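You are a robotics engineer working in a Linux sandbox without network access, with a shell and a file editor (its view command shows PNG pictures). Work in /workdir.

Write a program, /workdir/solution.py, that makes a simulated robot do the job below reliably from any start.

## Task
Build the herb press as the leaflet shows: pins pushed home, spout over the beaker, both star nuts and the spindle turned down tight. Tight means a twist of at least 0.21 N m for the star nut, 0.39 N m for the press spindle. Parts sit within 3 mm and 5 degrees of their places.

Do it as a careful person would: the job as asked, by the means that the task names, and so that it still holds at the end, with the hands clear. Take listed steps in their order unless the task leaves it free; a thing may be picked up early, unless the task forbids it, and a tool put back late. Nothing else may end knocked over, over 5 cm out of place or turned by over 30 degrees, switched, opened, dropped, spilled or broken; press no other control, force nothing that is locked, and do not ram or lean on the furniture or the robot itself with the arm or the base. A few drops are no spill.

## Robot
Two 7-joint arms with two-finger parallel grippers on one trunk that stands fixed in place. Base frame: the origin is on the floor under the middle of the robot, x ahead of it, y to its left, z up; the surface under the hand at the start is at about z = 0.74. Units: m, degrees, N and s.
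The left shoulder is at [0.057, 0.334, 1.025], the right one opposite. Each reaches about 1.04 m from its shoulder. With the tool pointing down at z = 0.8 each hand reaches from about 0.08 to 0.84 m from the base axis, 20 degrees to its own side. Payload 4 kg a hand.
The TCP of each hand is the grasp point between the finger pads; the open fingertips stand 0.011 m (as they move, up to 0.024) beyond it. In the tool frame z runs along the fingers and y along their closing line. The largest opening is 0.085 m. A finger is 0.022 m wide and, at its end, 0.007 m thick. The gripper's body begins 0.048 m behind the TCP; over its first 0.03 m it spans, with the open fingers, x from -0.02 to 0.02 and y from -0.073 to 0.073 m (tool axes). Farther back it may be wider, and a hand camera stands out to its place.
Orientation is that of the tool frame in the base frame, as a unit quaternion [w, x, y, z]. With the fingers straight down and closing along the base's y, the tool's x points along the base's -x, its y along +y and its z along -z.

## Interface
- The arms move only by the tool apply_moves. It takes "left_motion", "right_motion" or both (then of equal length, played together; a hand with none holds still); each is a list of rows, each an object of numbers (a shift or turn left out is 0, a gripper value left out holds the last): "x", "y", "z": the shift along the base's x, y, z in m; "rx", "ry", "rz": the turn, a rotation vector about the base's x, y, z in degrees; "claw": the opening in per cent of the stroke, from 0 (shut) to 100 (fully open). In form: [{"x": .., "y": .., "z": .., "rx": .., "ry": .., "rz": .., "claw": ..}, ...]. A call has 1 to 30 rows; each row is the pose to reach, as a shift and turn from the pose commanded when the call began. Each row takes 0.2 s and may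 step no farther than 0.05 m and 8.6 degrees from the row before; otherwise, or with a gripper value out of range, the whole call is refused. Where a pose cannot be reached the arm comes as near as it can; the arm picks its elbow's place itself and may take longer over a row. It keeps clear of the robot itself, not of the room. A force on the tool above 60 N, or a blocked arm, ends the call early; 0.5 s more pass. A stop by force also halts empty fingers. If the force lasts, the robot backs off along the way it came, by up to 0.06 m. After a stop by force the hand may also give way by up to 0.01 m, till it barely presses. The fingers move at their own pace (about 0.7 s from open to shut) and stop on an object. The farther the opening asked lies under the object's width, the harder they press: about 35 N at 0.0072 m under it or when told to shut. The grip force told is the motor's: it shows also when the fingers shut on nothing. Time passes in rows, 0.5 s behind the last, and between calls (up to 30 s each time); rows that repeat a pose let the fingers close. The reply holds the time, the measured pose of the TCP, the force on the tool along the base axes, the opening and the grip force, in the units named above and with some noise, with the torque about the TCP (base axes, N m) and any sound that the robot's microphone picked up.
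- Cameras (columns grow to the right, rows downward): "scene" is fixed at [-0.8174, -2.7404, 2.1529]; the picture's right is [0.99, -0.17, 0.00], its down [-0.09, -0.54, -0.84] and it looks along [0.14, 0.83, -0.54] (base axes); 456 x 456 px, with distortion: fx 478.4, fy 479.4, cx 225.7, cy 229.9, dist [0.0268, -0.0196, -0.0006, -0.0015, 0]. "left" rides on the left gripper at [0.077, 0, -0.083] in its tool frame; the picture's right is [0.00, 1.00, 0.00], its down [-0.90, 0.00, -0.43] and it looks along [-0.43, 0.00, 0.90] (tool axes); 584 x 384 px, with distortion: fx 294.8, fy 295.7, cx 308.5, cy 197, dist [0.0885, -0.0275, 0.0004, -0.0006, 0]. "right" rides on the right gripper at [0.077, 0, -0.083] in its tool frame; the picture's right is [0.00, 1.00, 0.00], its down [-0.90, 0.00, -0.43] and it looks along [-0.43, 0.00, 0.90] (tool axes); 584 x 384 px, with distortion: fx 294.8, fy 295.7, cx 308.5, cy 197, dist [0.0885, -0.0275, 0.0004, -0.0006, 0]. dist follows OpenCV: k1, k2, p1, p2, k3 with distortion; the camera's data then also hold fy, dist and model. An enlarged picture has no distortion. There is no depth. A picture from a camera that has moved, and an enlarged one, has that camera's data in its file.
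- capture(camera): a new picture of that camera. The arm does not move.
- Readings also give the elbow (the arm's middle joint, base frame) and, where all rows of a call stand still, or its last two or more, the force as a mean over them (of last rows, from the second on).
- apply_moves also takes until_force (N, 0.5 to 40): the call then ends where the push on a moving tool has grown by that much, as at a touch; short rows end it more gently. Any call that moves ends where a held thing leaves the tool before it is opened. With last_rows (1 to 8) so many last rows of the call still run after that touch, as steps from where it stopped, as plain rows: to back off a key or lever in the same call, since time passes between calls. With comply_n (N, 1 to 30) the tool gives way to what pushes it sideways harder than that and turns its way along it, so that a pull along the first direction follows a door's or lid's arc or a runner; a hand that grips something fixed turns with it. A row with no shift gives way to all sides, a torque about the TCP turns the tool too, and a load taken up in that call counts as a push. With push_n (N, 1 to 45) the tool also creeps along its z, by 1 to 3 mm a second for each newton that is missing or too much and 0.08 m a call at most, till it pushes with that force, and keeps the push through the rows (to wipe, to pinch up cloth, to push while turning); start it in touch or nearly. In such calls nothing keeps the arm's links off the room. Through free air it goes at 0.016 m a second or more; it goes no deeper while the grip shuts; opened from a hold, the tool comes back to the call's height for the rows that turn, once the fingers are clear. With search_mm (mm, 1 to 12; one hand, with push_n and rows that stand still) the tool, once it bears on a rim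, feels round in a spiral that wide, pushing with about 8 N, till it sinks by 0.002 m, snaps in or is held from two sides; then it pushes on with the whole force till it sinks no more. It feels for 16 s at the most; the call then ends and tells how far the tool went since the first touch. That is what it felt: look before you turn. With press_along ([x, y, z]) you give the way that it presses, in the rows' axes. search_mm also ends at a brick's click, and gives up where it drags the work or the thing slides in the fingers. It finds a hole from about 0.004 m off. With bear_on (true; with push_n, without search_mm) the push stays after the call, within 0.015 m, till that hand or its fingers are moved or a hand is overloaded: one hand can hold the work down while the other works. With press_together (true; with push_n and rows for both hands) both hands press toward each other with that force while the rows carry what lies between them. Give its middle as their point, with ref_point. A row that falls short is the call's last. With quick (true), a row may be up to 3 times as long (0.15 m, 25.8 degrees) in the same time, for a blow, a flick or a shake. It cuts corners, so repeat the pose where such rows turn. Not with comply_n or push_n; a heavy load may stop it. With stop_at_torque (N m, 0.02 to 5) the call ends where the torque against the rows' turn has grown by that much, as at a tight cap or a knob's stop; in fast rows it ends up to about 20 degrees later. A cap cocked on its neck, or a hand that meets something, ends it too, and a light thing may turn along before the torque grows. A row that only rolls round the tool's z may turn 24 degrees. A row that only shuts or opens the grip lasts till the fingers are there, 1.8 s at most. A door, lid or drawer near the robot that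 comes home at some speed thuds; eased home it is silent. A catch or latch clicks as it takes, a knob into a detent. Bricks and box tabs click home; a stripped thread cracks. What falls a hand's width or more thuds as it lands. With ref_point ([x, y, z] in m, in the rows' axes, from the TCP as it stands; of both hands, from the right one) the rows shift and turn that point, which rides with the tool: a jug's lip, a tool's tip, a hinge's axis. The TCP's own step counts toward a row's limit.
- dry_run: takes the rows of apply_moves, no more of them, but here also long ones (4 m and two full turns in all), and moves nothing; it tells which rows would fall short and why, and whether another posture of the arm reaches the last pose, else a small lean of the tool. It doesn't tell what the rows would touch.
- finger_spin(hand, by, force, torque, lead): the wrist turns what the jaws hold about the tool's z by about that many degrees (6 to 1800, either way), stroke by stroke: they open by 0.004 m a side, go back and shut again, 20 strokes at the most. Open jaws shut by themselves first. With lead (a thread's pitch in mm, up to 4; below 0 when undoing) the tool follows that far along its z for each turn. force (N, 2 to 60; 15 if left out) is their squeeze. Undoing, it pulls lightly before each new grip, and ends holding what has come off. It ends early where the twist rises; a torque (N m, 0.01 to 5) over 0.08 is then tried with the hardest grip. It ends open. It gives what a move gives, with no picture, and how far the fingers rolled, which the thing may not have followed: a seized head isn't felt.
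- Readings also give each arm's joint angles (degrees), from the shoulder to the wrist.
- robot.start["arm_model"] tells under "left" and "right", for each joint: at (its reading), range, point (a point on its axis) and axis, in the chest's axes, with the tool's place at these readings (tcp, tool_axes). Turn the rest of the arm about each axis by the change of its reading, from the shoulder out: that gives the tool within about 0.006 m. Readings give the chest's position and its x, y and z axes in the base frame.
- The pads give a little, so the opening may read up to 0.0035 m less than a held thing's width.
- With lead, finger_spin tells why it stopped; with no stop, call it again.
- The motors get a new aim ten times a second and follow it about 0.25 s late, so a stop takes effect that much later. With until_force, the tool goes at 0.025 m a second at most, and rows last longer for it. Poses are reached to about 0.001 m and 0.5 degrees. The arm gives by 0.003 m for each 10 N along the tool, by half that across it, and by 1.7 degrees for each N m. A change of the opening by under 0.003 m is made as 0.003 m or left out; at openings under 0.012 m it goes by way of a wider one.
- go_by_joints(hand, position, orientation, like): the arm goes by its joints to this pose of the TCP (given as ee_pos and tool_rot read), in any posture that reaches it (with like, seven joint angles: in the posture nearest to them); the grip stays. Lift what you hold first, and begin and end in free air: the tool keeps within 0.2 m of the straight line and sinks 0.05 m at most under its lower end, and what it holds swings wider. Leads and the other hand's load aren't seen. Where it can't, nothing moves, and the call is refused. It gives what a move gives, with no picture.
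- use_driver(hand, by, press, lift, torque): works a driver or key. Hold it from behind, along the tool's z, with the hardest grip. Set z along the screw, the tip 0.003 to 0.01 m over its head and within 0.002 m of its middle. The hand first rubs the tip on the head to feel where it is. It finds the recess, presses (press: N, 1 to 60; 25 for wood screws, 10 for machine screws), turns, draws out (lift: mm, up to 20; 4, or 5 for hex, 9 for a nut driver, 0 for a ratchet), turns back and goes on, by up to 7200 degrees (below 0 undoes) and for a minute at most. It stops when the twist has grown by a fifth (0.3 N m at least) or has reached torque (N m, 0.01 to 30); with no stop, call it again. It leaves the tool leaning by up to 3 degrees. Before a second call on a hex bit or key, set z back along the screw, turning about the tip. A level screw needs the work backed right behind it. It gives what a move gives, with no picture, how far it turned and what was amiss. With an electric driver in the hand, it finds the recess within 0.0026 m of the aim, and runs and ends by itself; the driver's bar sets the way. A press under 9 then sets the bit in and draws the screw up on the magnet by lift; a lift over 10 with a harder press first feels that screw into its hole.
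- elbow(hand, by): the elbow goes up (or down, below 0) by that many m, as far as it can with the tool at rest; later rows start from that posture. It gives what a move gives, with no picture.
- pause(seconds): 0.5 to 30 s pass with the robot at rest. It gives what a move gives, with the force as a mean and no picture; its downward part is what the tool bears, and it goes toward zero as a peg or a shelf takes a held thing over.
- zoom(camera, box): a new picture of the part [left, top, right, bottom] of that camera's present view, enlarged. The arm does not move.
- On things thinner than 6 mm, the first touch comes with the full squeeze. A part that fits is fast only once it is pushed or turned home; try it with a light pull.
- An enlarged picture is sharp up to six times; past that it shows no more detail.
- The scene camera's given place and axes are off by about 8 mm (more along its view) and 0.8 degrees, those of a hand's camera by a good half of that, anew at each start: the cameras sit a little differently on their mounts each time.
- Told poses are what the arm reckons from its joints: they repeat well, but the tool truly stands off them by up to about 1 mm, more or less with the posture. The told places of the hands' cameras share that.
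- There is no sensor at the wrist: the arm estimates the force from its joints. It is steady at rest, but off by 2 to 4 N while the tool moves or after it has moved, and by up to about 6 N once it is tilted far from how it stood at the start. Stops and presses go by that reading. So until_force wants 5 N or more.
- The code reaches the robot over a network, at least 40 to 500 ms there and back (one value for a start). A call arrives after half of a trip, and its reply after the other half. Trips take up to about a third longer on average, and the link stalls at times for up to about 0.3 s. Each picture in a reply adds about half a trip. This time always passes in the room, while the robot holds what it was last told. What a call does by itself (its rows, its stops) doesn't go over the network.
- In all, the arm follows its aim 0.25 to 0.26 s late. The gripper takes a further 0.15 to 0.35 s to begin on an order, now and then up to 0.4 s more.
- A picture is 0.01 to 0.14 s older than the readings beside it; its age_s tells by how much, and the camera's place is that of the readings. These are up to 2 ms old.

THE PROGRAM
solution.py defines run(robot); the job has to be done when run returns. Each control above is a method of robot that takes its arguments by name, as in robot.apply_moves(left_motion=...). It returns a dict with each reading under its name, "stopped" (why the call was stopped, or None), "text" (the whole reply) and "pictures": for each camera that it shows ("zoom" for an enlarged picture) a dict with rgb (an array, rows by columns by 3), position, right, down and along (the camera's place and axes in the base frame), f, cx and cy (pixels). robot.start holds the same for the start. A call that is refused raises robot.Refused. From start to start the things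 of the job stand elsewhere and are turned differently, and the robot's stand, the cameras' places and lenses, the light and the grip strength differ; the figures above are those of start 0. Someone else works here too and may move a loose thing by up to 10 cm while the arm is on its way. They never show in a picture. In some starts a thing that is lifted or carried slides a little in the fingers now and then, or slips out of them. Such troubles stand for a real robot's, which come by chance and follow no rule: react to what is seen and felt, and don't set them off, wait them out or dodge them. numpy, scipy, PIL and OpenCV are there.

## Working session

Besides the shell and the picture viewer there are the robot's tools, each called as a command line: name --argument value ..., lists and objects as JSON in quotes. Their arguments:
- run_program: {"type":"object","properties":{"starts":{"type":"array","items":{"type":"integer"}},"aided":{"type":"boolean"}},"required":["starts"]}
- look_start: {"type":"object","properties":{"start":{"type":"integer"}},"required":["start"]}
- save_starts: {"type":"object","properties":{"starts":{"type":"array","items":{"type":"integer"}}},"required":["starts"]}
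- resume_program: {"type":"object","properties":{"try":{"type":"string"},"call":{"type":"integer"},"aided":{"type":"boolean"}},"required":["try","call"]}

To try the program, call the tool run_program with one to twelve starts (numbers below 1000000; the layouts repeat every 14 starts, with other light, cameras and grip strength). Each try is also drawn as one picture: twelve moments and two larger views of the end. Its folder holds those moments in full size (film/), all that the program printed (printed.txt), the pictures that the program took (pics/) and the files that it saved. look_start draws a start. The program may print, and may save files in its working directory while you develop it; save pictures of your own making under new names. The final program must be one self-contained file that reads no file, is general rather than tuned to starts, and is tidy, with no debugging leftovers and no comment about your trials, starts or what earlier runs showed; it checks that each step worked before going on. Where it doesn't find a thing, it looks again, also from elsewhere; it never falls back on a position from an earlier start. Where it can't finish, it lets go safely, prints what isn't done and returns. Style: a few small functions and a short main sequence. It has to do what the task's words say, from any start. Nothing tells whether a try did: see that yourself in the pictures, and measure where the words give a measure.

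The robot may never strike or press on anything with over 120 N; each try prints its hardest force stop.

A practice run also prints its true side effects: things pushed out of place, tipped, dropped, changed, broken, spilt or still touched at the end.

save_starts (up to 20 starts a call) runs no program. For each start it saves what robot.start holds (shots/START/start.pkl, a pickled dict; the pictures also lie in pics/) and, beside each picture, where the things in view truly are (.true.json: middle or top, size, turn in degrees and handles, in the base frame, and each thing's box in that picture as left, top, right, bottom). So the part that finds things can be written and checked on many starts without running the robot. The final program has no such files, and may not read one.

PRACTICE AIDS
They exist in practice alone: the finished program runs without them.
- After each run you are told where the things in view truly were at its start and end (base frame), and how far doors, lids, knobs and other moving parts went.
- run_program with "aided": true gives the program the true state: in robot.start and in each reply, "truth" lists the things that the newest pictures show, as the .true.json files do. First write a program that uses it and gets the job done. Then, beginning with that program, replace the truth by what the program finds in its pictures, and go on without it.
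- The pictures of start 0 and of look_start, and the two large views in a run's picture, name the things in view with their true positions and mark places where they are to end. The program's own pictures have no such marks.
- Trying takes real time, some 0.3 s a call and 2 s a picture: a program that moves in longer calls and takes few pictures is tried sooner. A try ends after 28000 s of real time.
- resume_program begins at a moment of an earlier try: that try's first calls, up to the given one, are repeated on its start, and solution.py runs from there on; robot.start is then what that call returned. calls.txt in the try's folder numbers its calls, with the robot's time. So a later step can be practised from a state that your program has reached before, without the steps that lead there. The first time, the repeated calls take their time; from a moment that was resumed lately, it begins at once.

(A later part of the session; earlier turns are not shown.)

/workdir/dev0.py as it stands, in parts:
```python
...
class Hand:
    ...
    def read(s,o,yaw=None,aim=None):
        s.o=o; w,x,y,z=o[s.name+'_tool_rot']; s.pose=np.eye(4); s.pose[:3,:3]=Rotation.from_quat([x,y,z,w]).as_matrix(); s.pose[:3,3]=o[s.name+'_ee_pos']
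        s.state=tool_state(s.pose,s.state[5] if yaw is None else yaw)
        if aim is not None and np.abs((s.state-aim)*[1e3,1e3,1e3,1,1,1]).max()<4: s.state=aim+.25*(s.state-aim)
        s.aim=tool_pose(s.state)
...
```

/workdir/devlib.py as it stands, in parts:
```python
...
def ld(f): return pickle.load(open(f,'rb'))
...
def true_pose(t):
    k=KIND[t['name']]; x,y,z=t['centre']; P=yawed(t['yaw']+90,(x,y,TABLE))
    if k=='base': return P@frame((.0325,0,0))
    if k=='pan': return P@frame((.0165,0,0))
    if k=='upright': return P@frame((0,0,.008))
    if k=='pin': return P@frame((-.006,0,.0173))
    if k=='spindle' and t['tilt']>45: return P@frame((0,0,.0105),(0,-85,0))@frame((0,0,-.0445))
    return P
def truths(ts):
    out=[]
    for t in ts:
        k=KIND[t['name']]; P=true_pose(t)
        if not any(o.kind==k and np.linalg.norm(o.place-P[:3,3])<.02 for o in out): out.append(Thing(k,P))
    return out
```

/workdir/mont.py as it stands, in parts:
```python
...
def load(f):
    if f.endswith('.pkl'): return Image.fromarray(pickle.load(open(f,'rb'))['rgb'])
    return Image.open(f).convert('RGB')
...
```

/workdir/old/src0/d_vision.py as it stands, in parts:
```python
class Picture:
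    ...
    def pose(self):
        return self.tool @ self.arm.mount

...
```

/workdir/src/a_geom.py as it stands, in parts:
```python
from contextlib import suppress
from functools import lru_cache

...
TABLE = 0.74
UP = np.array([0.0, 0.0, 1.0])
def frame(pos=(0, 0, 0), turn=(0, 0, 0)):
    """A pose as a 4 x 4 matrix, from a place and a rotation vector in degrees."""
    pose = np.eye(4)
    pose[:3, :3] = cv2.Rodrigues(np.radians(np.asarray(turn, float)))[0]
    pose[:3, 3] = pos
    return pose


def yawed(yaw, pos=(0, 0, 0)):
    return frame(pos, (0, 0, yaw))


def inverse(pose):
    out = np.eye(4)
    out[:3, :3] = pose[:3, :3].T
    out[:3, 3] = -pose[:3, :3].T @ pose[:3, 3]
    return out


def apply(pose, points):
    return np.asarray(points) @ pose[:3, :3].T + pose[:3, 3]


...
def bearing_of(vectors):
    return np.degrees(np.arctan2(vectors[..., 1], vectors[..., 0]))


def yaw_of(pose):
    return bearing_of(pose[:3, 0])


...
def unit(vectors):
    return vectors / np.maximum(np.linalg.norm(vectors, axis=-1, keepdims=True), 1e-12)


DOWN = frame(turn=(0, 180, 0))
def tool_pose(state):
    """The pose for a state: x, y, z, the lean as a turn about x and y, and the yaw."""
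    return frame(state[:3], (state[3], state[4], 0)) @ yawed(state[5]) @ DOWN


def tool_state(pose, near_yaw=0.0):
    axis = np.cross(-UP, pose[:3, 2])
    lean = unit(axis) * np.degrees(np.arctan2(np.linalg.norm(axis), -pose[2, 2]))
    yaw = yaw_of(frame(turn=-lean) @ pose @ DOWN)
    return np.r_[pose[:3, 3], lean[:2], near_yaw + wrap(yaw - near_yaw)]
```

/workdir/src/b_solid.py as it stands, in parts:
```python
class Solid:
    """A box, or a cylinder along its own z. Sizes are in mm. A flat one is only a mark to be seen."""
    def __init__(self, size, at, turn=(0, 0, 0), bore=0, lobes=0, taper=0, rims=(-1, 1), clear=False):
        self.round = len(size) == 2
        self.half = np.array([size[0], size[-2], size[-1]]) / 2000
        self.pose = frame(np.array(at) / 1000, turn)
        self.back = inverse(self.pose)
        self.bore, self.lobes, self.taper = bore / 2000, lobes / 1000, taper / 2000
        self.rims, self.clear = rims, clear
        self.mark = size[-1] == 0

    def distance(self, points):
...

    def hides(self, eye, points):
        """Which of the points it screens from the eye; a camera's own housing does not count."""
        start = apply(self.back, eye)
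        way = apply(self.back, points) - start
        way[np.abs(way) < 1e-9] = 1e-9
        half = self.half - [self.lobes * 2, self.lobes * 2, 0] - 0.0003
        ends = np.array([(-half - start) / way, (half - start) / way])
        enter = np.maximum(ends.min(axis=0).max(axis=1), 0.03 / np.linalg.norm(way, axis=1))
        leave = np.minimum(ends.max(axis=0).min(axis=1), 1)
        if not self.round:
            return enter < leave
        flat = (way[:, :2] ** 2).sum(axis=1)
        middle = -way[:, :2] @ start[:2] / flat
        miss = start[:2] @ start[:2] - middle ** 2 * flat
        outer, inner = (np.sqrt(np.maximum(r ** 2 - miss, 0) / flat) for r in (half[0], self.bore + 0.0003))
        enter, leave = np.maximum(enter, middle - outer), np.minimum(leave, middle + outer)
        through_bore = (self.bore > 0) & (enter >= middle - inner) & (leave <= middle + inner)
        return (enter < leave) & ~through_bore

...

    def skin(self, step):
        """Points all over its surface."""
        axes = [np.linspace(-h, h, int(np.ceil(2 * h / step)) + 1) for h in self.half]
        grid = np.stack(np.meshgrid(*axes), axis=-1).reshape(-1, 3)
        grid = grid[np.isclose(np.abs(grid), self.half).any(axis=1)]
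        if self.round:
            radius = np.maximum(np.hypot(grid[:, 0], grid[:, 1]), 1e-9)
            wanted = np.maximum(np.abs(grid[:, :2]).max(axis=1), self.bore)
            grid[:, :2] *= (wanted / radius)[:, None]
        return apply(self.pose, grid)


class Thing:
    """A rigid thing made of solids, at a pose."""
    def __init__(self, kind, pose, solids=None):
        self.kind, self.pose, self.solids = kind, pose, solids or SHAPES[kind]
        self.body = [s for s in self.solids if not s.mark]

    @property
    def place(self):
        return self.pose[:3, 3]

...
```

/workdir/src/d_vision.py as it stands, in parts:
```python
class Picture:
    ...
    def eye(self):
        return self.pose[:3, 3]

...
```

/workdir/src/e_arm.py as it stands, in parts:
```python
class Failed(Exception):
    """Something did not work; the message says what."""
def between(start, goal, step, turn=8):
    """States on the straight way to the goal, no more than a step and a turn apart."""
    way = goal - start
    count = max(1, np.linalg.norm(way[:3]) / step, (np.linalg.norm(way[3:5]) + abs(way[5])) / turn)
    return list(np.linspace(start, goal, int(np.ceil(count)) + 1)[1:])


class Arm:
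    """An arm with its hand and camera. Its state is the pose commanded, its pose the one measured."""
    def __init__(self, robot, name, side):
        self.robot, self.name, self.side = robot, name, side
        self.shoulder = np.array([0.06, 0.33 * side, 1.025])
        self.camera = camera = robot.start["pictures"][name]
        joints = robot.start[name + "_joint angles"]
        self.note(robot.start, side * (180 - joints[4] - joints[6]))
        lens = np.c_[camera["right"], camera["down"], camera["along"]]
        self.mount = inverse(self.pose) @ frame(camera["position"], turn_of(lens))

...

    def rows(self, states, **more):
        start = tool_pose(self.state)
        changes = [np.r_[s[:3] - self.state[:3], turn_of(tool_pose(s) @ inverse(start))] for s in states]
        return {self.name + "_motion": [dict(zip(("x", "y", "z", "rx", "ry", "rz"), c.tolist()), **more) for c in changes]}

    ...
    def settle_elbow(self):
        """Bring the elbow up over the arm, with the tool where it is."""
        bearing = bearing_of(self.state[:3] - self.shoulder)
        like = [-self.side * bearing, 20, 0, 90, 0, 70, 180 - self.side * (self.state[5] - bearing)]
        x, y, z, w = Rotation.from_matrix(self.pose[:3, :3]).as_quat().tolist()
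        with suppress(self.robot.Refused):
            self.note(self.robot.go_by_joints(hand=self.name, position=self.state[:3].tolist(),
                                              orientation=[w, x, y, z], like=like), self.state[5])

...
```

```bash
cd /workdir; python3 - <<'E'
p='/workdir/src/a_geom.py'; s=open(p).read()
s=s.replace("from contextlib import suppress\nfrom functools import lru_cache","from collections import namedtuple\nfrom contextlib import suppress\nfrom functools import lru_cache\nfrom itertools import product")
s=s.replace('''def inverse(pose):''','''def along_z(mm):
    return frame((0, 0, mm / 1000))


def inverse(pose):''')
open(p,'w').write(s)
p='/workdir/src/b_solid.py'; s=open(p).read()
s=s.replace('''        else:
            corners''','''        elif self.rims:
            corners''')
s=s.replace('''        self.body = [s for s in self.solids if not s.mark]
''','''        self.body = [s for s in self.solids if not s.mark]
        corners = np.vstack([s.skin(1) for s in self.solids])
        self.low, self.high = corners.min(axis=0) - 0.04, corners.max(axis=0) + 0.04
''') if 0 else s
s=s.replace('''    def hides(self, eye, points):
        back = inverse(self.pose)''','''    def distance(self, points, limit=0.03):
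        """The least distance from the points to it, up to a limit."""
        points, gaps = apply(inverse(self.pose), points), [limit]
        for solid in self.body:
            near = points[(np.abs(points - solid.pose[:3, 3]) < solid.extent + limit).all(axis=1)]
            gaps.append(solid.distance(near).min(initial=limit) if len(near) else limit)
        return min(gaps)

    def skin(self, step=0.004):
        return apply(self.pose, np.vstack([solid.skin(step) for solid in self.body]))

    def hides(self, eye, points):
        back = inverse(self.pose)''')
s=s.replace('''        self.mark = size[-1] == 0
''','''        self.mark, self.extent = size[-1] == 0, np.abs(self.pose[:3, :3]) @ self.half
''')
s=s.replace('''    def skin(self, step):
        """Points all''','''    @lru_cache(None)
    def skin(self, step):
        """Points all''')
open(p,'w').write(s)
E
cat > src/c_parts.py <<'E'


ALONG_X, ALONG_Y = (0, 90, 0), (90, 0, 0)
SIDES = (1, -1)
SHAPES = {
    "base": [Solid((185, 210, 0), (-32.6, 0, 10)), Solid((185, 210, 9.6), (-32.6, 0, 4.8), rims=()),
             Solid((59.8, 58), (0, 0, 39)), Solid((51.3, 0), (-90, 0, 14.3), bore=46.2)]
    + [solid for s in SIDES for solid in (Solid((33.3, 35.7, 40.3), (0, 80 * s, 30.15)),
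                                          Solid((12.9, 20.9, 0), (0, 80 * s, 50.3)),
                                          Solid((8.8, 0), (-16.7, 80 * s, 35), ALONG_X))],
    "leaflet": [Solid((3, 420, 297), (-24, 0, 132.5), (0, 27, 0)), Solid((193, 420, 0), (0, 0, 2))],
    "rest": [Solid((80, 230, 40), (0, 0, 20)), Solid((17.7, 0), (0, -75, 40))],
    "cradle": [Solid((71, 100, 8), (0, 0, 4)), Solid((20, 100, 10.5), (25.5, 0, 13.25))],
    "pan": [Solid((118.5, 23), (0, 0, 21.2), bore=112), Solid((111, 12), (0, 0, 6), rims=()),
            Solid((7.8, 32), (-74.5, 0, 13.4), ALONG_X, rims=())],
    "basket": [Solid((75.6, 70), (0, 0, 35), bore=73), Solid((73, 54), (0, 0, 27), rims=())],
    "crossbar": [Solid((34, 200, 16), (0, 0, 8)), Solid((27.5, 0), (0, 0, 16), bore=17.3)]
    + [Solid((9.3, 0), (0, 80 * s, 16)) for s in SIDES],
    "upright": [Solid((12, 20, 154), (0, 0, 77)), Solid((8, 26), (0, 0, 167))],
    "spindle": [Solid((16, 64), (0, 0, 32)), Solid((25.7, 24), (0, 0, 76)),
                Solid((8.8, 86), (0, 0, 76), ALONG_Y, rims=())]
    + [Solid((15.6, 14), (0, 50 * s, 76), ALONG_Y) for s in SIDES],
    "plate": [Solid((68.6, 5.5), (0, 0, 2.75)), Solid((24, 26), (0, 0, 18.5))],
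    "pin": [Solid((17.9, 27), (0, 0, 13.7)), Solid((7.7, 39), (0, 0, -19.5))],
    "beaker": [Solid((42.8, 49), (0, 0, 24.5), bore=40, rims=(-1,), clear=True),
               Solid((46, 2), (0, 0, 50.3), bore=40, rims=(1,), clear=True)],
    "nut": [Solid((33, 12), (0, 0, 14), lobes=1.5), Solid((22, 8), (0, 0, 4)), Solid((8, 0), (0, 0, 20))],
}


def posed(mm, turn=(0, 0, 0)):
    return frame(np.array(mm) / 1000, turn)


# How things rest on the table, if not simply on their foot, and the places that the holders have for them.
LIES = {"spindle": [posed((0, 0, 12.85), (0, -86, 0)) @ along_z(-76), np.eye(4)], "upright": [], "pin": []}
SLOTS = {"upright": ("rest", [posed((0, y, 8)) for y in (30, 85, -30, -85)]),
         "pin": ("cradle", [posed((-2, 28 * s, 17.3), (0, -90, 0)) for s in SIDES])}

# A grip: its point and width, and how far the fingertips go beyond the point (mm); the directions of the closing
# line round the part's axis and the tool's leans from that axis (degrees); the opening to ask for (mm).
Grip = namedtuple("Grip", "point width depth bearings leans squeeze", defaults=[(0, 12, 25, 35, 45), 0])
ROUND = range(0, 180, 15)
GRIPS = {
    "upright": [Grip((0, 0, 130), 12, 16, [90]), Grip((0, 0, 130), 20, 16, [0])],
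    "pin": [Grip((0, 0, 15), 18, 4, ROUND, (65, 55, 45))],
    "beaker": [Grip((0, 0, 33), 42.8, 13, ROUND, squeeze=38.5)],
    "pan": [Grip((0, 57.2, 26), 4, 9, range(0, 360, 15))],
    "basket": [Grip((0, 0, 56), 75.6, 11, ROUND, squeeze=72)],
    "plate": [Grip((0, 0, 20), 24, 11, ROUND)],
    "crossbar": [Grip((0, 0, 9), 34, 6.5, [90])],
    "nut": [Grip((0, 0, 14), 28.8, 10, [30, 90, 150])],
    "spindle": [Grip((0, 0, 37), 16, 4, ROUND, (45, 55, 90))],
}

# A step of the leaflet: the part, its seat on the base, the turns about the seat's axis that it may have,
# the height over the seat from which it goes in, and the height at which its thread begins (mm).
Step = namedtuple("Step", "kind seat spins entry thread", defaults=[0])
ANY = range(0, 360, 15)
STEPS = ([Step("upright", posed((0, 80 * s, 10)), (0, 180), 48) for s in SIDES]
         + [Step("pin", posed((-16.65, 80 * s, 35), (0, -90, 0)), ANY, 46) for s in SIDES]
         + [Step("beaker", posed((-90, 0, 10)), ANY, 12), Step("pan", along_z(60), [0], 20),
            Step("basket", along_z(72), ANY, 14), Step("plate", along_z(126), ANY, 24),
            Step("crossbar", along_z(164), (0, 180), 33)]
         + [Step("nut", posed((0, 80 * s, 180)), ANY, 17, 7) for s in SIDES]
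         + [Step("spindle", along_z(158), ANY, 30, 12.5)])


def fingertip(opening):
    """How far the fingertips stand beyond the TCP at this opening, both in mm."""
    return np.sqrt(57.1 ** 2 - (opening / 2 - 5.7) ** 2) - 33.1


@lru_cache(None)
def gripper(opening):
    """The solids of a hand in the tool frame, the four of the fingers first."""
    half, tip = opening / 2, fingertip(opening)
    paired = [(-11, 11, half, half + 7, tip - 37.5, tip), (-11, 11, half + 7, half + 13, tip - 37.5, tip - 6),
              (-19.5, 19.5, half - 2, half + 31, tip - 55, tip - 38),
              (-19.5, 19.5, half - 2, 52 + half / 2, -50, tip - 48), (-20, 20, 0, 62 + half / 4, -90, -47)]
    spans = [(x0, x1, s * y0, s * y1, z0, z1) for x0, x1, y0, y1, z0, z1 in paired for s in SIDES]
    spans += [(64, 97, -15, 15, -116, -84), (37, 70, -15, 15, -125, -95), (-54, -30, -18, 18, -120, -83),
              (34, 79, -47, 47, -166, -134)]
    boxes = [Solid(np.abs(np.diff(span)[::2]), np.reshape(span, (3, 2)).mean(axis=1)) for span in spans]
    return boxes + [Solid((78, 270), (0, 0, -225))]
E
cat > src/g_plan.py <<'E'


Plan = namedtuple("Plan", "arm grip grasp target")


@lru_cache(None)
def hand_skin(opening):
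    """Points on the fingers, and on the rest of the hand."""
    solids = gripper(round(min(opening, 85)))
    return np.vstack([s.skin(0.004) for s in solids[:4]]), np.vstack([s.skin(0.009) for s in solids[4:]])


def room(pose, opening, things, load=np.zeros((0, 3))):
    """How far a hand at this pose, with its load, stays from the things; its body wants 3 mm more."""
    fingers, body = (apply(pose, points) for points in hand_skin(opening))
    tips = np.vstack([fingers, apply(pose, load)])
    if min(tips[:, 2].min(), body[:, 2].min() - 0.003) < TABLE + 0.0012:
        return -1
    near = [t for t in things if np.linalg.norm(t.place - pose[:3, 3]) < 0.45]
    return min([0.027] + [min(t.distance(tips), t.distance(body) - 0.003) for t in near])


@lru_cache(None)
def grasps(kind):
    """The ways to hold a part: each grip with the tool's pose on the part, and a cost for holding it less deep."""
    ways = [(grip, yawed(bearing) @ posed(grip.point, (0, lean, 0)) @ yawed(flip) @ DOWN
             @ along_z(grip.depth - less - fingertip(grip.width)), 0.2 * less)
            for grip in GRIPS[kind] for bearing, flip, less in product(grip.bearings, (0, 180), (0, 3, 6))
            for lean in sorted({s * lean for s in SIDES for lean in grip.leans}) if less < grip.depth - 1]
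    grips, poses, costs = zip(*ways)
    return grips, np.array(poses), np.array(costs)


def effort(arm, poses, grasp_poses, rise):
    """The cost of each grasp on a part at each pose, if the hand must also get away from there, with and without it."""
    at, raised = poses[:, None] @ grasp_poses, rise[:, None] @ grasp_poses
    tilt = np.degrees(np.arccos(np.clip(-at[..., 2, 2], -1, 1)))
    strain = np.max([arm.strain(p) for p in (at, raised, at @ along_z(-BACK_OFF))], axis=0)
    return np.where(tilt < 67, strain + (tilt / 20) ** 2, np.inf)


def choose(arms, part, targets, entry, things):
    """The easiest way to take the part and bring it to one of the target poses, or None."""
    grips, poses, costs = grasps(part.kind)
    targets, others, known = np.array(targets), [t for t in things if t is not part], {}

    def crowding(pose, grasp, width, gap, lifted):
        key = (np.round(pose @ grasp, 3) + 0.0).tobytes(), width, gap
        if key not in known:
            around = [*others, Thing(part.kind, pose)]
            least = min(room(pose @ grasp, width, others), room(lifted @ grasp, width, others),
                        *(room(pose @ grasp @ along_z(-back), width + gap, around) for back in (0, 20, 45)))
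            known[key] = 3 * max(0, 1 - least / 0.008) if least > 0.001 else np.inf
        return known[key]

    lifted, entries = along_z(25) @ part.pose, targets @ along_z(entry)
    totals = np.array([costs + effort(arm, part.pose[None], poses, lifted[None]) + effort(arm, targets, poses, entries)
                       for arm in arms])
    best, plan = np.inf, None
    for a, t, g in zip(*np.unravel_index(np.argsort(totals, axis=None), totals.shape)):
        total = totals[a, t, g]
        if total >= best:
            break
        total += crowding(part.pose, poses[g], grips[g].width, PICK_GAP, lifted)
        if total < best:
            total += crowding(targets[t], poses[g], grips[g].width, RELEASE_GAP, entries[t])
        if total < best:
            best, plan = total, Plan(arms[a], grips[g], poses[g], targets[t])
    return plan


def route(arm, goal, opening, things, load):
    """States by which the hand, with its load, gets to the goal clear of the things and within reach."""
    start, known = arm.state, {}

    def gap(state):
        return room(tool_pose(state), opening, things, load)

    def free(a, b, margin):
        key = a.tobytes(), b.tobytes()
        if key not in known:
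            states = between(a, b, 0.015)
            known[key] = (np.isfinite(arm.strain(np.array([tool_pose(s) for s in states]), 1)).all()
                          and all(gap(s) > margin for s in states[::4] + states))
        return known[key]

    def via(state, height, pull):
        return np.r_[state[:2] + pull * unit(arm.shoulder[:2] * [1, 0.5] - state[:2]), max(state[2], height), state[3:]]

    leaving, arriving = (min(gap(state) - 0.0025, 0.015) for state in (start, goal))
    heights = np.arange(min(start[2], goal[2]), 1.15, 0.03)
    ways = [np.array([start, via(start, height, out), via(goal, height, back), goal])
            for height, out, back in product(heights, (0, 0.06, 0.12, 0.2), (0, 0.06, 0.12, 0.2))]
    for way in sorted(ways, key=lambda way: np.linalg.norm(np.diff(way[:, :3], axis=0), axis=1).sum()):
        if free(*way[2:], arriving) and free(*way[:2], leaving) and free(*way[1:3], 0.015):
            return way[1:]
    raise Failed(f"no free way for the {arm.name} hand")
E
python3 - <<'E'
p='/workdir/src/g_plan.py'; s=open(p).read()
s=s.replace('''Plan = namedtuple("Plan", "arm grip grasp target")
''','''Plan = namedtuple("Plan", "arm grip grasp target")
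BACK_OFF, PICK_GAP, RELEASE_GAP = 70, 20, 11
''')
open(p,'w').write(s)
p='/workdir/src/e_arm.py'; s=open(p).read()
s=s.replace('''    def rows(self''','''    def wrist(self, poses):
        """For tool poses: how far the wrist is from the shoulder, and its bend and roll with the elbow up."""
        reach = poses[..., :3, 3] - 0.3095 * poses[..., :3, 2] - self.shoulder
        length, bearing = np.linalg.norm(reach, axis=-1), np.radians(bearing_of(reach))
        dip = np.arccos(np.clip((length ** 2 + 0.3144 ** 2 - 0.421 ** 2) / (2 * length * 0.3144), -1, 1))
        rise = np.arcsin(reach[..., 2] / length) - dip
        forearm = np.stack([np.cos(rise) * np.cos(bearing), np.cos(rise) * np.sin(bearing), np.sin(rise)], axis=-1)
        seen = np.einsum("...i,...ij->...j", forearm, poses[..., :3, :3])
        return length, np.degrees(np.arccos(np.clip(seen[..., 2], -1, 1))), bearing_of(seen)

    def strain(self, poses, slack=0):
        """How hard tool poses are for the arm; infinite where they are out of reach."""
        length, bend, roll = self.wrist(poses)
        within = ((0.33 < length) & (length < 0.718 + 0.006 * slack) & (np.abs(roll) < 172 + 9 * slack)
                  & (25 - 10 * slack < bend) & (bend < 108 + 4 * slack))
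        strain = 2 * length + (np.maximum(length - 0.6, 0) / 0.1) ** 2 + (np.maximum(np.abs(roll) - 120, 0) / 35) ** 2
        return np.where(within, strain, np.inf)

    def state_for(self, pose):
        """The state of a pose, with the yaw that the wrist can roll to."""
        return tool_state(pose, bearing_of(pose[:3, 3] - self.shoulder) + 180 * self.side + self.wrist(pose)[2])

    def rows(self''')
open(p,'w').write(s)
E
cat > /tmp/p1.py <<'E'
exec(open('/workdir/devlib.py').read())
import json
class FR:
    def __init__(s,st): s.start=st
def scene(s):
    ts=[t for f in glob.glob(f'/workdir/shots/{s}/pics/*.true.json') for t in json.load(open(f))['things']]
    T=truths(ts); B=[t for t in T if t.kind=='base'][0]
    if not any(t.kind=='leaflet' for t in T): T.append(Thing('leaflet',B.pose@frame((.25,0,0))))
    return T,B,[Arm(FR(ld(f'/workdir/shots/{s}/start.pkl')),n,sd) for n,sd in (('left',1),('right',-1))]
if __name__=='__main__':
  T,B,arms=scene(0); a=arms[0]
  for q in ([.5,.33,1,0,0,180],[.5,.33,1,0,0,270],[.5,.33,1,0,0,20],[0.4461,0.3338,1.0422,-23.4923,-8.5505,290]): print(a.wrist(tool_pose(np.array(q))),a.state_for(tool_pose(np.array(q))))
  for s in map(int,sys.argv[1:]):
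    T,B,arms=scene(s); built=[]; print('layout',s)
    for st in STEPS:
        t0=time.time(); c=[t for t in T if t.kind==st.kind and t not in built]
        if not c: print('  missing',st.kind); continue
        part=c[0]; plan=choose(arms,part,[B.pose@st.seat@along_z(st.thread)@yawed(y) for y in st.spins],st.entry-st.thread,T); t1=time.time()
        if plan:
            a=plan.arm; q0,q1=a.state_for(part.pose@plan.grasp),a.state_for(plan.target@plan.grasp)
            a.state=a.state_for(along_z(45 if st.kind=='upright' else 25)@part.pose@plan.grasp); oth=[t for t in T if t is not part]
            try: w=route(a,a.state_for(plan.target@along_z(st.entry-st.thread)@plan.grasp),plan.grip.width,oth,apply(inverse(plan.grasp),Thing(part.kind,np.eye(4)).skin())); r='via z %.2f pulls %.2f %.2f'%(w[0][2],np.linalg.norm(w[0][:2]-a.state[:2]),np.linalg.norm(w[1][:2]-w[2][:2]))
            except Failed as e: r='NO ROUTE'
            print('  %-8s %-5s w%d'%(st.kind,a.name,plan.grip.width),q0[3:].round(),q1[3:].round(),np.array([a.wrist(part.pose@plan.grasp),a.wrist(plan.target@plan.grasp)]).round(2).ravel(),r,'%.1f+%.1fs'%(t1-t0,time.time()-t1))
        else: print('  %-8s NONE %.1fs'%(st.kind,t1-t0),part.place)
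        part.pose=B.pose@st.seat; built.append(part)
E
python3 - <<'E'
p='/workdir/devlib.py'; s=open(p).read()
s=s.replace("if k=='pin': return P@frame((-.006,0,.0173))","if k=='pin': return P@frame((-.006,0,.0173),(0,-90,0))")
open(p,'w').write(s)
E
python3 /tmp/p1.py 0 13
```

```text
(np.float64(0.5239658862941365), np.float64(69.42323453062832), np.float64(-7.016709298534876e-15)) [  0.5    0.33   1.     0.     0.   180.  ]
(np.float64(0.5239658862941365), np.float64(69.4232345306283), np.float64(89.99999999999999)) [  0.5    0.33   1.    -0.     0.   270.  ]
(np.float64(0.5239658862941364), np.float64(69.42323453062829), np.float64(-160.00000000000003)) [ 0.5   0.33  1.    0.   -0.   20.  ]
(np.float64(0.47033153221537116), np.float64(70.4341823495943), np.float64(80.0582245930401)) [  0.4461   0.3338   1.0422 -23.4923  -8.5505 290.    ]
layout 0
  upright  left  w12 [ -0.  -0. 279.] [ 0. -0. 90.] [  0.64  72.08  82.2    0.59  63.71 -74.41] via z 0.97 pulls 0.06 0.00 0.5+0.2s
  upright  left  w20 [  2. -12. 189.] [  0. -12. 180.] [ 0.57 49.16 -3.55  0.59 53.56 37.69] via z 0.97 pulls 0.06 0.06 0.8+0.4s
  pin      left  w18 [ -8. -24. -19.] [ 14. -25.  -3.] [   0.62   39.77 -115.04    0.43   28.24  -94.82] via z 0.85 pulls 0.06 0.00 0.3+0.5s
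  pin      left  w18 [ -8. -24. -19.] [ 14. -25.  -3.] [   0.66   47.96 -116.32    0.53   43.19 -104.36] via z 0.85 pulls 0.06 0.00 0.1+0.5s
  beaker   left  w42 [ 0.  0. 97.] [  0.   0. 180.] [  0.5   40.37 -39.07   0.51  42.98  27.2 ] via z 0.83 pulls 0.00 0.00 5.6+0.2s
  pan      right w4 [ -0.  -0. -65.] [ -0.  -0. -60.] [ 0.53 45.26 94.59  0.64 67.79 80.56] via z 0.99 pulls 0.00 0.00 4.2+2.1s
  basket   right w75 [   0.  -12. -179.] [   8.   -8. -135.] [  0.5   29.87 -11.01   0.64  57.15   7.79] via z 1.00 pulls 0.06 0.06 2.2+2.1s
  plate    left  w24 [  0.   0. 160.] [ -0.   0. 240.] [ 0.61 55.51 31.43  0.61 68.25 83.17] via z 0.80 pulls 0.00 0.12 4.5+0.6s
  crossbar left  w34 [12. -2. 78.] [-12.   0. 270.] [  0.4   33.1  -43.77   0.6   65.65 101.81] via z 0.79 pulls 0.00 0.12 0.2+0.4s
  nut      left  w28 [ -0.  -0. 270.] [ -0.   0. 195.] [ 0.55 45.13 96.77  0.61 72.63 30.59] via z 0.97 pulls 0.00 0.00 2.4+0.4s
  nut      NONE 0.9s [0.773 0.265 0.74 ]
  spindle  NONE 0.1s [0.5442 0.4053 0.7466]
layout 13
  upright  left  w12 [ 25.  -0. 270.] [-25.   0.  90.] [  0.7   82.85  98.15   0.66  71.44 -92.71] via z 0.97 pulls 0.06 0.00 0.5+0.2s
  upright  left  w20 [  0. -12. 180.] [  0. -12. 180.] [ 0.63 57.84 -3.12  0.7  72.42 33.68] via z 0.97 pulls 0.06 0.06 0.2+0.4s
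  pin      left  w18 [  1. -25.   2.] [ 14. -25.  -3.] [   0.7    62.07 -108.28    0.55   36.72 -118.11] via z 0.80 pulls 0.00 0.06 0.3+0.2s
  pin      NONE 0.2s [ 0.568  -0.3262  0.7573]
  beaker   right w42 [  11.   -4. -107.] [   6.  -10. -150.] [ 0.41 27.89 98.46  0.61 43.81 -6.25] via z 0.83 pulls 0.00 0.00 3.4+0.2s
  pan      right w4 [  -0.    0. -123.] [ -0.  -0. -60.] [ 0.63 59.77 43.67  0.7  79.19 89.18] NO ROUTE 2.0+2.4s
  basket   right w75 [  -1.  -12. -186.] [   8.   -8. -135.] [ 0.6  43.78 -4.39  0.7  68.97 16.5 ] via z 1.00 pulls 0.06 0.06 1.2+1.8s
  plate    left  w24 [ -2. -12. 168.] [ -6. -10. 150.] [ 0.47 25.14 39.13  0.66 62.62 -7.61] via z 0.80 pulls 0.00 0.12 3.0+0.3s
  crossbar NONE 0.0s [0.83  0.307 0.74 ]
  nut      left  w28 [-10.   6.  61.] [ -3. -12. 165.] [   0.45   38.97 -135.41    0.65   65.45    2.85] via z 0.79 pulls 0.00 0.06 1.0+0.2s
  nut      left  w28 [ -1. -12. 177.] [ -6. -10. 150.] [ 0.5  26.88 -7.57  0.71 78.01 -0.66] via z 0.82 pulls 0.06 0.06 0.4+0.8s
  spindle  NONE 0.1s [0.5017 0.4665 0.7466]
```

```bash
cd /workdir; python3 - <<'E'
p='/workdir/src/g_plan.py'; s=open(p).read()
s=s.replace("(0, 180), (0, 3, 6))","(0, 180), (0, 2, 4))").replace("if less < grip.depth - 1]","if less < grip.depth]")
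open(p,'w').write(s)
p='/workdir/src/c_parts.py'; s=open(p).read()
s=s.replace("Grip((0, 0, 37), 16, 4, ROUND","Grip((0, 0, 37), 16, 4.5, ROUND")
open(p,'w').write(s)
p='/workdir/src/e_arm.py'; s=open(p).read()
s=s.replace('''        within = ((0.33 < length) & (length < 0.718 + 0.006 * slack) & (np.abs(roll) < 172 + 9 * slack)
                  & (25 - 10 * slack < bend) & (bend < 108 + 4 * slack))''','''        across = self.side * (self.middle - (poses[..., 1, 3] - 0.15 * poses[..., 1, 2]))
        within = ((0.33 < length) & (length < 0.718 + 0.006 * slack) & (np.abs(roll) < 172 + 9 * slack)
                  & (25 - 10 * slack < bend) & (bend < 108 + 4 * slack) & (across < 0.15 + 0.03 * slack))''')
s=s.replace("self.shoulder = np.array([0.06, 0.33 * side, 1.025])","self.shoulder, self.middle = np.array([0.06, 0.33 * side, 1.025]), 0.0")
open(p,'w').write(s)
p='/tmp/p1.py'; s=open(p).read()
s=s.replace("frame((.25,0,0))","frame((.33,0,0))").replace("built=[]; print('layout',s)","built=[]; print('layout',s,B.place[:2],[t.place[:2] for t in T if t.kind=='leaflet'])\n    for a in arms: a.middle=B.place[1]")
s=s.replace("t1-t0),part.place)","t1-t0),part.place,yaw_of(part.pose@frame(turn=(0,0,90)))-90)")
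s=s.replace("            print('  %-8s %-5s","            if 'NO' in r or np.abs(np.r_[q0[3:5],q1[3:5]]).max()>(26 if st.kind in 'pin' else 13) or '-v' in sys.argv: print('  %-8s %-5s")
s=s.replace("for s in map(int,sys.argv[1:]):","for s in [int(x) for x in sys.argv[1:] if x!='-v']:").replace("  for q in ([.5","  for q in [] and ([.5")
open(p,'w').write(s)
E
(python3 /tmp/p1.py 0 1 2 3 4 5 6 > /tmp/o1.txt &  python3 /tmp/p1.py 7 8 9 10 11 12 13 > /tmp/o2.txt; wait); cat /tmp/o1.txt /tmp/o2.txt | sed 's/  */ /g; s/\.\([] ]\)/\1/g'
```

```text
layout 0 [0.5975 0.1 ] [array([0.9275, 0.1 ])]
 pin NONE 0.2s [ 0.4723 -0.278 0.7573] -19.0
 pin NONE 0.1s [ 0.4543 -0.331 0.7573] -19.0
 spindle NONE 0.3s [0.5442 0.4053 0.7466] -18.0
layout 1 [0.5985 0.1 ] [array([0.9285, 0.1 ])]
 missing upright
 pin NONE 0.0s [ 0.414 -0.2597 0.7573] 7.0
 pin NONE 0.0s [ 0.421 -0.3157 0.7573] 7.0
 spindle left w16 [ 17 25 146] [ 14 -53 195] [ 0.61 75.26 -31.53 0.42 46.65 131.93] via z 0.79 pulls 0.00 0.06 0.7+0.3s
layout 2 [0.6475 0.1 ] [array([0.9775, 0.1 ])]
 missing upright
 pin NONE 0.2s [ 0.556 -0.2864 0.7573] 34.00000000000003
 pin right w18 [ 20 -29 -326] [ 0 -35 0] [ 0.38 27.82 -27.76 0.51 25.17 75.08] via z 0.97 pulls 0.06 0.00 0.2+1.2s
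 spindle NONE 0.6s [0.7354 0.3379 0.7466] 71.0
layout 3 [ 0.6985 -0.05 ] [array([ 1.0285, -0.05 ])]
 upright NONE 0.5s [0.78 0.339 0.748] -18.0
 upright left w20 [ -8 -24 162] [ 0 -25 180] [ 0.59 37.73 -26.06 0.7 62.76 48.48] via z 0.96 pulls 0.06 0.06 0.2+0.3s
 pin NONE 0.3s [ 0.5892 -0.3965 0.7573] -14.0
 pin NONE 0.2s [ 0.5762 -0.4505 0.7573] -14.0
 pan NONE 1.2s [ 0.7528 -0.2599 0.74 ] -170.0
 crossbar left w34 [ 22 -11 64] [-25 0 270] [ 0.5 48.27 -49.27 0.71 78.62 107.6 ] via z 0.82 pulls 0.00 0.06 0.2+0.3s
 nut left w28 [-25 -4 100] [-13 -22 150] [ 0.46 38.43 -124.88 0.68 57.95 8.18] via z 0.79 pulls 0.00 0.06 0.6+0.2s
 spindle NONE 0.0s [0.7599 0.0116 0.7466] -186.0
layout 4 [0.5475 0.05 ] [array([0.85, 0.02])]
 pin NONE 0.3s [ 0.4503 -0.3342 0.7573] -38.99999999999999
 pin NONE 0.2s [ 0.4153 -0.3782 0.7573] -38.99999999999999
 beaker right w42 [ -22 12 -118] [ -0 -25 -0] [ 0.34 39.02 17.43 0.46 27.51 81.99] via z 0.83 pulls 0.00 0.06 1.3+0.2s
 spindle right w16 [ 11 28 -21] [ 48 -28 -300] [ 0.5 57.71 147.77 0.4 32.65 -40.33] via z 0.79 pulls 0.00 0.06 0.9+0.3s
layout 5 [ 0.5985 -0.05 ] [array([ 0.9285, -0.05 ])]
 pin NONE 0.2s [ 0.4991 -0.3022 0.7573] 12.0
 pin NONE 0.2s [ 0.5111 -0.3562 0.7573] 12.0
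 spindle left w16 [-31 -32 316] [-39 -22 300] [ 0.45 39.32 36.01 0.48 27.58 86.54] via z 0.88 pulls 0.06 0.06 2.0+0.9s
layout 6 [ 0.6485 -0.05 ] [array([ 0.9785, -0.05 ])]
 upright left w20 [ 3 -25 187] [ 0 -25 180] [ 0.49 26.18 32.57 0.66 56.31 54.8 ] via z 0.93 pulls 0.06 0.06 0.5+0.3s
 pin NONE 0.1s [ 0.467 -0.3687 0.7573] 7.0
 pin NONE 0.2s [ 0.474 -0.4247 0.7573] 7.0
 missing nut
 spindle left w16 [ 20 22 137] [-48 -27 120] [ 0.53 67.04 -17.92 0.49 33.45 -120.83] via z 0.79 pulls 0.00 0.06 0.6+0.2s
layout 7 [0.6475 0.05 ] [array([0.9775, 0.05 ])]
 pin NONE 0.3s [ 0.621 -0.3363 0.7573] 3.0
 pin NONE 0.2s [ 0.625 -0.3923 0.7573] 3.0
 spindle left w16 [-27 -12 114] [-39 -39 315] [ 0.69 71.77 -104.71 0.42 28.89 42.36] via z 0.85 pulls 0.20 0.06 0.7+2.3s
layout 8 [ 0.5985 -0.05 ] [array([ 0.9285, -0.05 ])]
 pin NONE 0.0s [ 0.429 -0.3486 0.7573] -4.0
 pin NONE 0.0s [ 0.426 -0.4046 0.7573] -4.0
 spindle NONE 0.0s [0.6789 0.1166 0.7466] -186.0
layout 9 [0.5485 0 ] [array([ 0.839, -0.008])]
 pin NONE 0.1s [ 0.3941 -0.2472 0.7573] -8.0
 missing pin
 spindle left w16 [ -1 30 181] [-53 -14 105] [ 0.59 78.18 -1.28 0.44 48.92 -130.09] via z 0.79 pulls 0.00 0.12 0.5+1.1s
layout 10 [0.6985 0 ] [array([1.0285, 0 ])]
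 upright NONE 0.4s [0.755 0.394 0.748] -9.0
 upright left w20 [ -4 -25 171] [ 0 -25 180] [ 0.57 34.12 -18.75 0.66 54.84 47.73] via z 0.96 pulls 0.06 0.06 0.2+0.3s
 pin NONE 0.4s [ 0.5246 -0.3435 0.7573] 25.00000000000003
 pin NONE 0.3s [ 0.5486 -0.3945 0.7573] 25.00000000000003
 pan NONE 0.0s [ 0.7875 -0.1909 0.74 ] -177.0
 crossbar left w34 [-25 -4 280] [-25 0 270] [ 0.46 26.81 72.3 0.69 76.38 102.07] via z 0.79 pulls 0.00 0.06 0.2+0.2s
 nut right w28 [ 25 -0 -91] [ 6 -24 -165] [ 0.63 42.87 71.2 0.59 42.64 -10.89] via z 0.79 pulls 0.00 0.06 0.9+0.3s
 spindle NONE 0.1s [0.8414 0.3489 0.7466] -96.0
layout 11 [ 0.5985 -0.05 ] [array([ 0.9285, -0.05 ])]
 pin NONE 0.1s [ 0.421 -0.3938 0.7573] -2.0
 pin NONE 0.1s [ 0.42 -0.4498 0.7573] -2.0
 spindle NONE 0.5s [0.8323 0.2717 0.7466] -2.999999999999986
layout 12 [0.5975 0.05 ] [array([0.898, 0.08 ])]
 pin NONE 0.4s [ 0.4694 -0.2009 0.7573] -20.0
 pin NONE 0.3s [ 0.4504 -0.2539 0.7573] -20.0
 nut right w28 [ 12 0 -88] [ 8 -8 -135] [ 0.69 67.16 75.4 0.68 72.14 5.13] NO ROUTE 1.8+1.4s
 spindle NONE 0.4s [0.7823 0.2713 0.7466] 3.0
layout 13 [0.6985 0.05 ] [array([1.0285, 0.05 ])]
 upright NONE 0.5s [0.738 0.415 0.748] 0.0
 pin NONE 0.2s [ 0.566 -0.2702 0.7573] 2.0
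 pin NONE 0.2s [ 0.568 -0.3262 0.7573] 2.0
 pan right w4 [ -0 0 -123] [ -0 -0 -60] [ 0.63 59.66 43.67 0.7 79.05 89.18] NO ROUTE 2.0+2.7s
 crossbar NONE 0.0s [0.83 0.307 0.74 ] -2.0
 spindle left w16 [ 1 30 178] [ -0 -55 180] [ 0.66 89.08 -11.52 0.48 30.21 124.36] via z 0.79 pulls 0.00 0.06 0.3+0.2s
```

```bash
cd /workdir; python3 - <<'E'
p='/workdir/src/e_arm.py'; s=open(p).read()
a=s.index('    def wrist('); b=s.index('    def state_for(')
s=s[:a]+'''    def wrist(self, poses):
        """For tool poses: how far the wrist is from the shoulder, and its bend and roll with the elbow up and out."""
        reach = poses[..., :3, 3] - 0.3095 * poses[..., :3, 2] - self.shoulder
        length, outward = np.linalg.norm(reach, axis=-1), unit(np.cross(UP, reach))
        elbow = 0.87 * np.cross(unit(reach), outward) + 0.5 * self.side * outward
        cosine = np.clip((length ** 2 + 0.3144 ** 2 - 0.421 ** 2) / (2 * length * 0.3144), -1, 1)[..., None]
        forearm = np.einsum("...i,...ij->...j", cosine * unit(reach) - np.sqrt(1 - cosine ** 2) * elbow, poses[..., :3, :3])
        return length, np.degrees(np.arccos(np.clip(forearm[..., 2], -1, 1))), bearing_of(forearm)

    def strain(self, poses, slack=0):
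        """How hard tool poses are for the arm; infinite where they are out of reach."""
        length, bend, roll = self.wrist(poses)
        across = self.side * (self.middle - poses[..., 1, 3] + 0.15 * poses[..., 1, 2])
        within = ((0.33 < length) & (length < 0.72 + 0.005 * slack) & (np.abs(roll) < 172 + 9 * slack)
                  & (20 - 15 * slack < bend) & (bend < 108 + 4 * slack) & (across < 0.15 + 0.03 * slack))
        hard = np.maximum([(length - 0.6) / 0.1, (np.abs(roll) - 120) / 35, (40 - bend) / 15], 0)
        return np.where(within, 2 * length + (hard ** 2).sum(axis=0), np.inf)

'''+s[b:]
s=s.replace('''        return tool_state(pose, bearing_of(pose[:3, 3] - self.shoulder) + 180 * self.side + self.wrist(pose)[2])''','''        return tool_state(pose, bearing_of(pose[:3, 3] - self.shoulder) + 150 * self.side + self.wrist(pose)[2])''')
s=s.replace("like = [-self.side * bearing, 20, 0, 90, 0, 70, 180 - self.side * (self.state[5] - bearing)]","like = [-self.side * bearing - 35, 25, -55, 90, 20, 70, -self.side * self.wrist(self.pose)[2]]")
s=s.replace("Bring the elbow up over the arm, with the tool where it is.","Bring the elbow up and a little out, with the tool where it is.")
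open(p,'w').write(s)
p='/workdir/src/c_parts.py'; s=open(p).read()
s=s.replace("Grip((0, 0, 130), 20, 16, [0])],","Grip((0, 0, 130), 20, 16, [0]),\n                Grip((0, 0, 169), 8, 10, ROUND, cost=3)],")
s=s.replace('"point width depth bearings leans squeeze", defaults=[(0, 12, 25, 35, 45), 0])','"point width depth bearings leans squeeze cost", defaults=[(0, 12, 25, 35, 45), 0, 0])')
open(p,'w').write(s)
p='/workdir/src/g_plan.py'; s=open(p).read()
s=s.replace("fingertip(grip.width)), 0.2 * less)","fingertip(grip.width)), grip.cost + 0.2 * less)")
s=s.replace("np.r_[state[:2] + pull * unit(arm.shoulder[:2] * [1, 0.5] - state[:2]), max(state[2], height), state[3:]]","np.r_[state[0] - pull, state[1], max(state[2], height), state[3:]]")
s=s.replace('"arm grip grasp target")','"cost arm part grip grasp target")').replace("Plan(arms[a], grips[g]","Plan(total, arms[a], part, grips[g]")
open(p,'w').write(s)
p='/tmp/p1.py'; s=open(p).read()
s=s.replace("part=c[0]; plan=choose(arms,part,[B.pose@st.seat@along_z(st.thread)@yawed(y) for y in st.spins],st.entry-st.thread,T); t1=time.time()",
"plans=[choose(arms,part,[B.pose@st.seat@along_z(st.thread)@yawed(y) for y in st.spins],st.entry-st.thread,T) for part in c]; plan=min(filter(None,plans),default=None); part=plan.part if plan else c[0]; t1=time.time()")
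s=s.replace("(26 if st.kind in 'pin' else 13)","(20 if st.kind in 'pin' else 26)")
open(p,'w').write(s)
E
(python3 /tmp/p1.py 0 1 2 3 4 5 6 > /tmp/o1.txt &  python3 /tmp/p1.py 7 8 9 10 11 12 13 > /tmp/o2.txt; wait); cat /tmp/o1.txt /tmp/o2.txt | sed 's/  */ /g; s/\.\([] ]\)/\1/g; s/\[array.*//; s/\.[0-9][0-9] / /3g; s/pulls.*  *\([0-9.+]*s\)$/\1/' | cut -c1-110
```

```text
layout 0 [0.5975 0.1 ] 
 pin NONE 0.4s [ 0.4723 -0.278 0.7573] -19.0
 pin NONE 0.1s [ 0.4543 -0.331 0.7573] -19.0
 spindle NONE 0.3s [0.5442 0.4053 0.7466] -18.0
layout 1 [0.5985 0.1 ] 
 missing upright
 pin NONE 0.0s [ 0.414 -0.2597 0.7573] 7.0
 pin NONE 0.0s [ 0.421 -0.3157 0.7573] 7.0
 spindle left w16 [ 17 25 146] [ -0 -55 180] [ 0.61 85.61 -15 0 62 129.07] via z 0 0.4+0.3s
layout 2 [0.6475 0.1 ] 
 missing upright
 pin NONE 0.3s [ 0.556 -0.2864 0.7573] 34.00000000000003
 pin NONE 0.1s [ 0.587 -0.3324 0.7573] 34.00000000000003
 spindle NONE 0.6s [0.7354 0.3379 0.7466] 71.0
layout 3 [ 0.6985 -0.05 ] 
 pin right w18 [ -6 -24 -14] [ 0 -25 0] [ 0.38 32.38 79 0 49 101.03] via z 0 0.6+0.3s
 pin right w18 [ -6 -24 -14] [ 0 -25 0] [ 0.38 28.97 84 0 39 99.44] via z 0 0.2+0.2s
 pan NONE 1.6s [ 0.7528 -0.2599 0.74 ] -170.0
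 spindle NONE 0.0s [0.7599 0.0116 0.7466] -186.0
layout 4 [0.5475 0.05 ] 
 pin NONE 0.4s [ 0.4503 -0.3342 0.7573] -38.99999999999999
 pin NONE 0.2s [ 0.4153 -0.3782 0.7573] -38.99999999999999
 spindle right w16 [ 11 28 -21] [ 28 -48 30] [ 0.5 52.75 118.02 0 44 56.66] via z 0 0.7+0.2s
layout 5 [ 0.5985 -0.05 ] 
 pin NONE 0.2s [ 0.4991 -0.3022 0.7573] 12.0
 pin NONE 0.1s [ 0.5111 -0.3562 0.7573] 12.0
 spindle left w16 [-38 -40 316] [-28 -48 -30] [ 0.44 22.89 17 0.4 38 -61.69] via z 1 1.8+1.3s
layout 6 [ 0.6485 -0.05 ] 
 pin NONE 0.2s [ 0.467 -0.3687 0.7573] 7.0
 pin NONE 0.1s [ 0.474 -0.4247 0.7573] 7.0
 missing nut
 spindle left w16 [ 20 22 137] [-14 -53 165] [ 0.53 77.66 4 0 49 114.42] via z 0 0.4+0.2s
layout 7 [0.6475 0.05 ] 
 pin right w18 [ 1 -25 3] [ 0 -25 0] [ 0.41 25.54 99 0 55 96.9 ] via z 0 0.7+0.3s
 pin right w18 [ 1 -25 3] [ 0 -25 -0] [ 0.42 22.26 111 0 44 88.53] via z 0 0.3+0.2s
 spindle left w16 [-27 -12 294] [-14 -53 165] [ 0.69 68.37 87.6 0.4 44 119.82] via z 0 0.6+0.8s
layout 8 [ 0.5985 -0.05 ] 
 pin NONE 0.1s [ 0.429 -0.3486 0.7573] -4.0
 pin NONE 0.1s [ 0.426 -0.4046 0.7573] -4.0
 spindle NONE 0.0s [0.6789 0.1166 0.7466] -186.0
layout 9 [0.5485 0 ] 
 pin NONE 0.1s [ 0.3941 -0.2472 0.7573] -8.0
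 missing pin
 spindle left w16 [ -1 30 181] [-14 -53 165] [ 0.59 82.87 18 0 58 127.96] via z 0 0.3+0.3s
layout 10 [0.6985 0 ] 
 pin NONE 0.5s [ 0.5246 -0.3435 0.7573] 25.00000000000003
 pin NONE 0.2s [ 0.5486 -0.3945 0.7573] 25.00000000000003
 pan NONE 0.0s [ 0.7875 -0.1909 0.74 ] -177.0
 spindle NONE 0.1s [0.8414 0.3489 0.7466] -96.0
layout 11 [ 0.5985 -0.05 ] 
 pin NONE 0.1s [ 0.421 -0.3938 0.7573] -2.0
 pin NONE 0.1s [ 0.42 -0.4498 0.7573] -2.0
 spindle left w16 [ -2 -30 177] [-28 -48 -30] [ 0.57 28.58 52 0 38.3 -61.64] via z 1 0.7+2.1s
layout 12 [0.5975 0.05 ] 
 pin NONE 0.6s [ 0.4694 -0.2009 0.7573] -20.0
 pin NONE 0.2s [ 0.4504 -0.2539 0.7573] -20.0
 nut right w28 [ 12 0 -88] [ 6 -10 -150] [ 0.69 67.87 62 0.6 63 -21.01] NO ROUTE 1.8+1.8s
 spindle left w16 [ 2 -30 183] [-14 -53 -15] [ 0.52 31.02 77 0 50 -54.83] via z 1 1.1+1.5s
layout 13 [0.6985 0.05 ] 
 pin right w18 [ 1 -25 2] [ 0 -25 0] [ 0.36 32.06 75 0 57 106.97] via z 0 0.6+0.2s
 pin right w18 [ 1 -25 2] [ 0 -25 -0] [ 0.35 28.36 81 0 45 99.3 ] via z 0 0.3+0.1s
 crossbar NONE 0.0s [0.83 0.307 0.74 ] -2.0
 spindle left w16 [ 1 30 178] [-14 -53 165] [ 0.66 94.11 3 0 39 113.6 ] via z 0 0.3+0.3s
```

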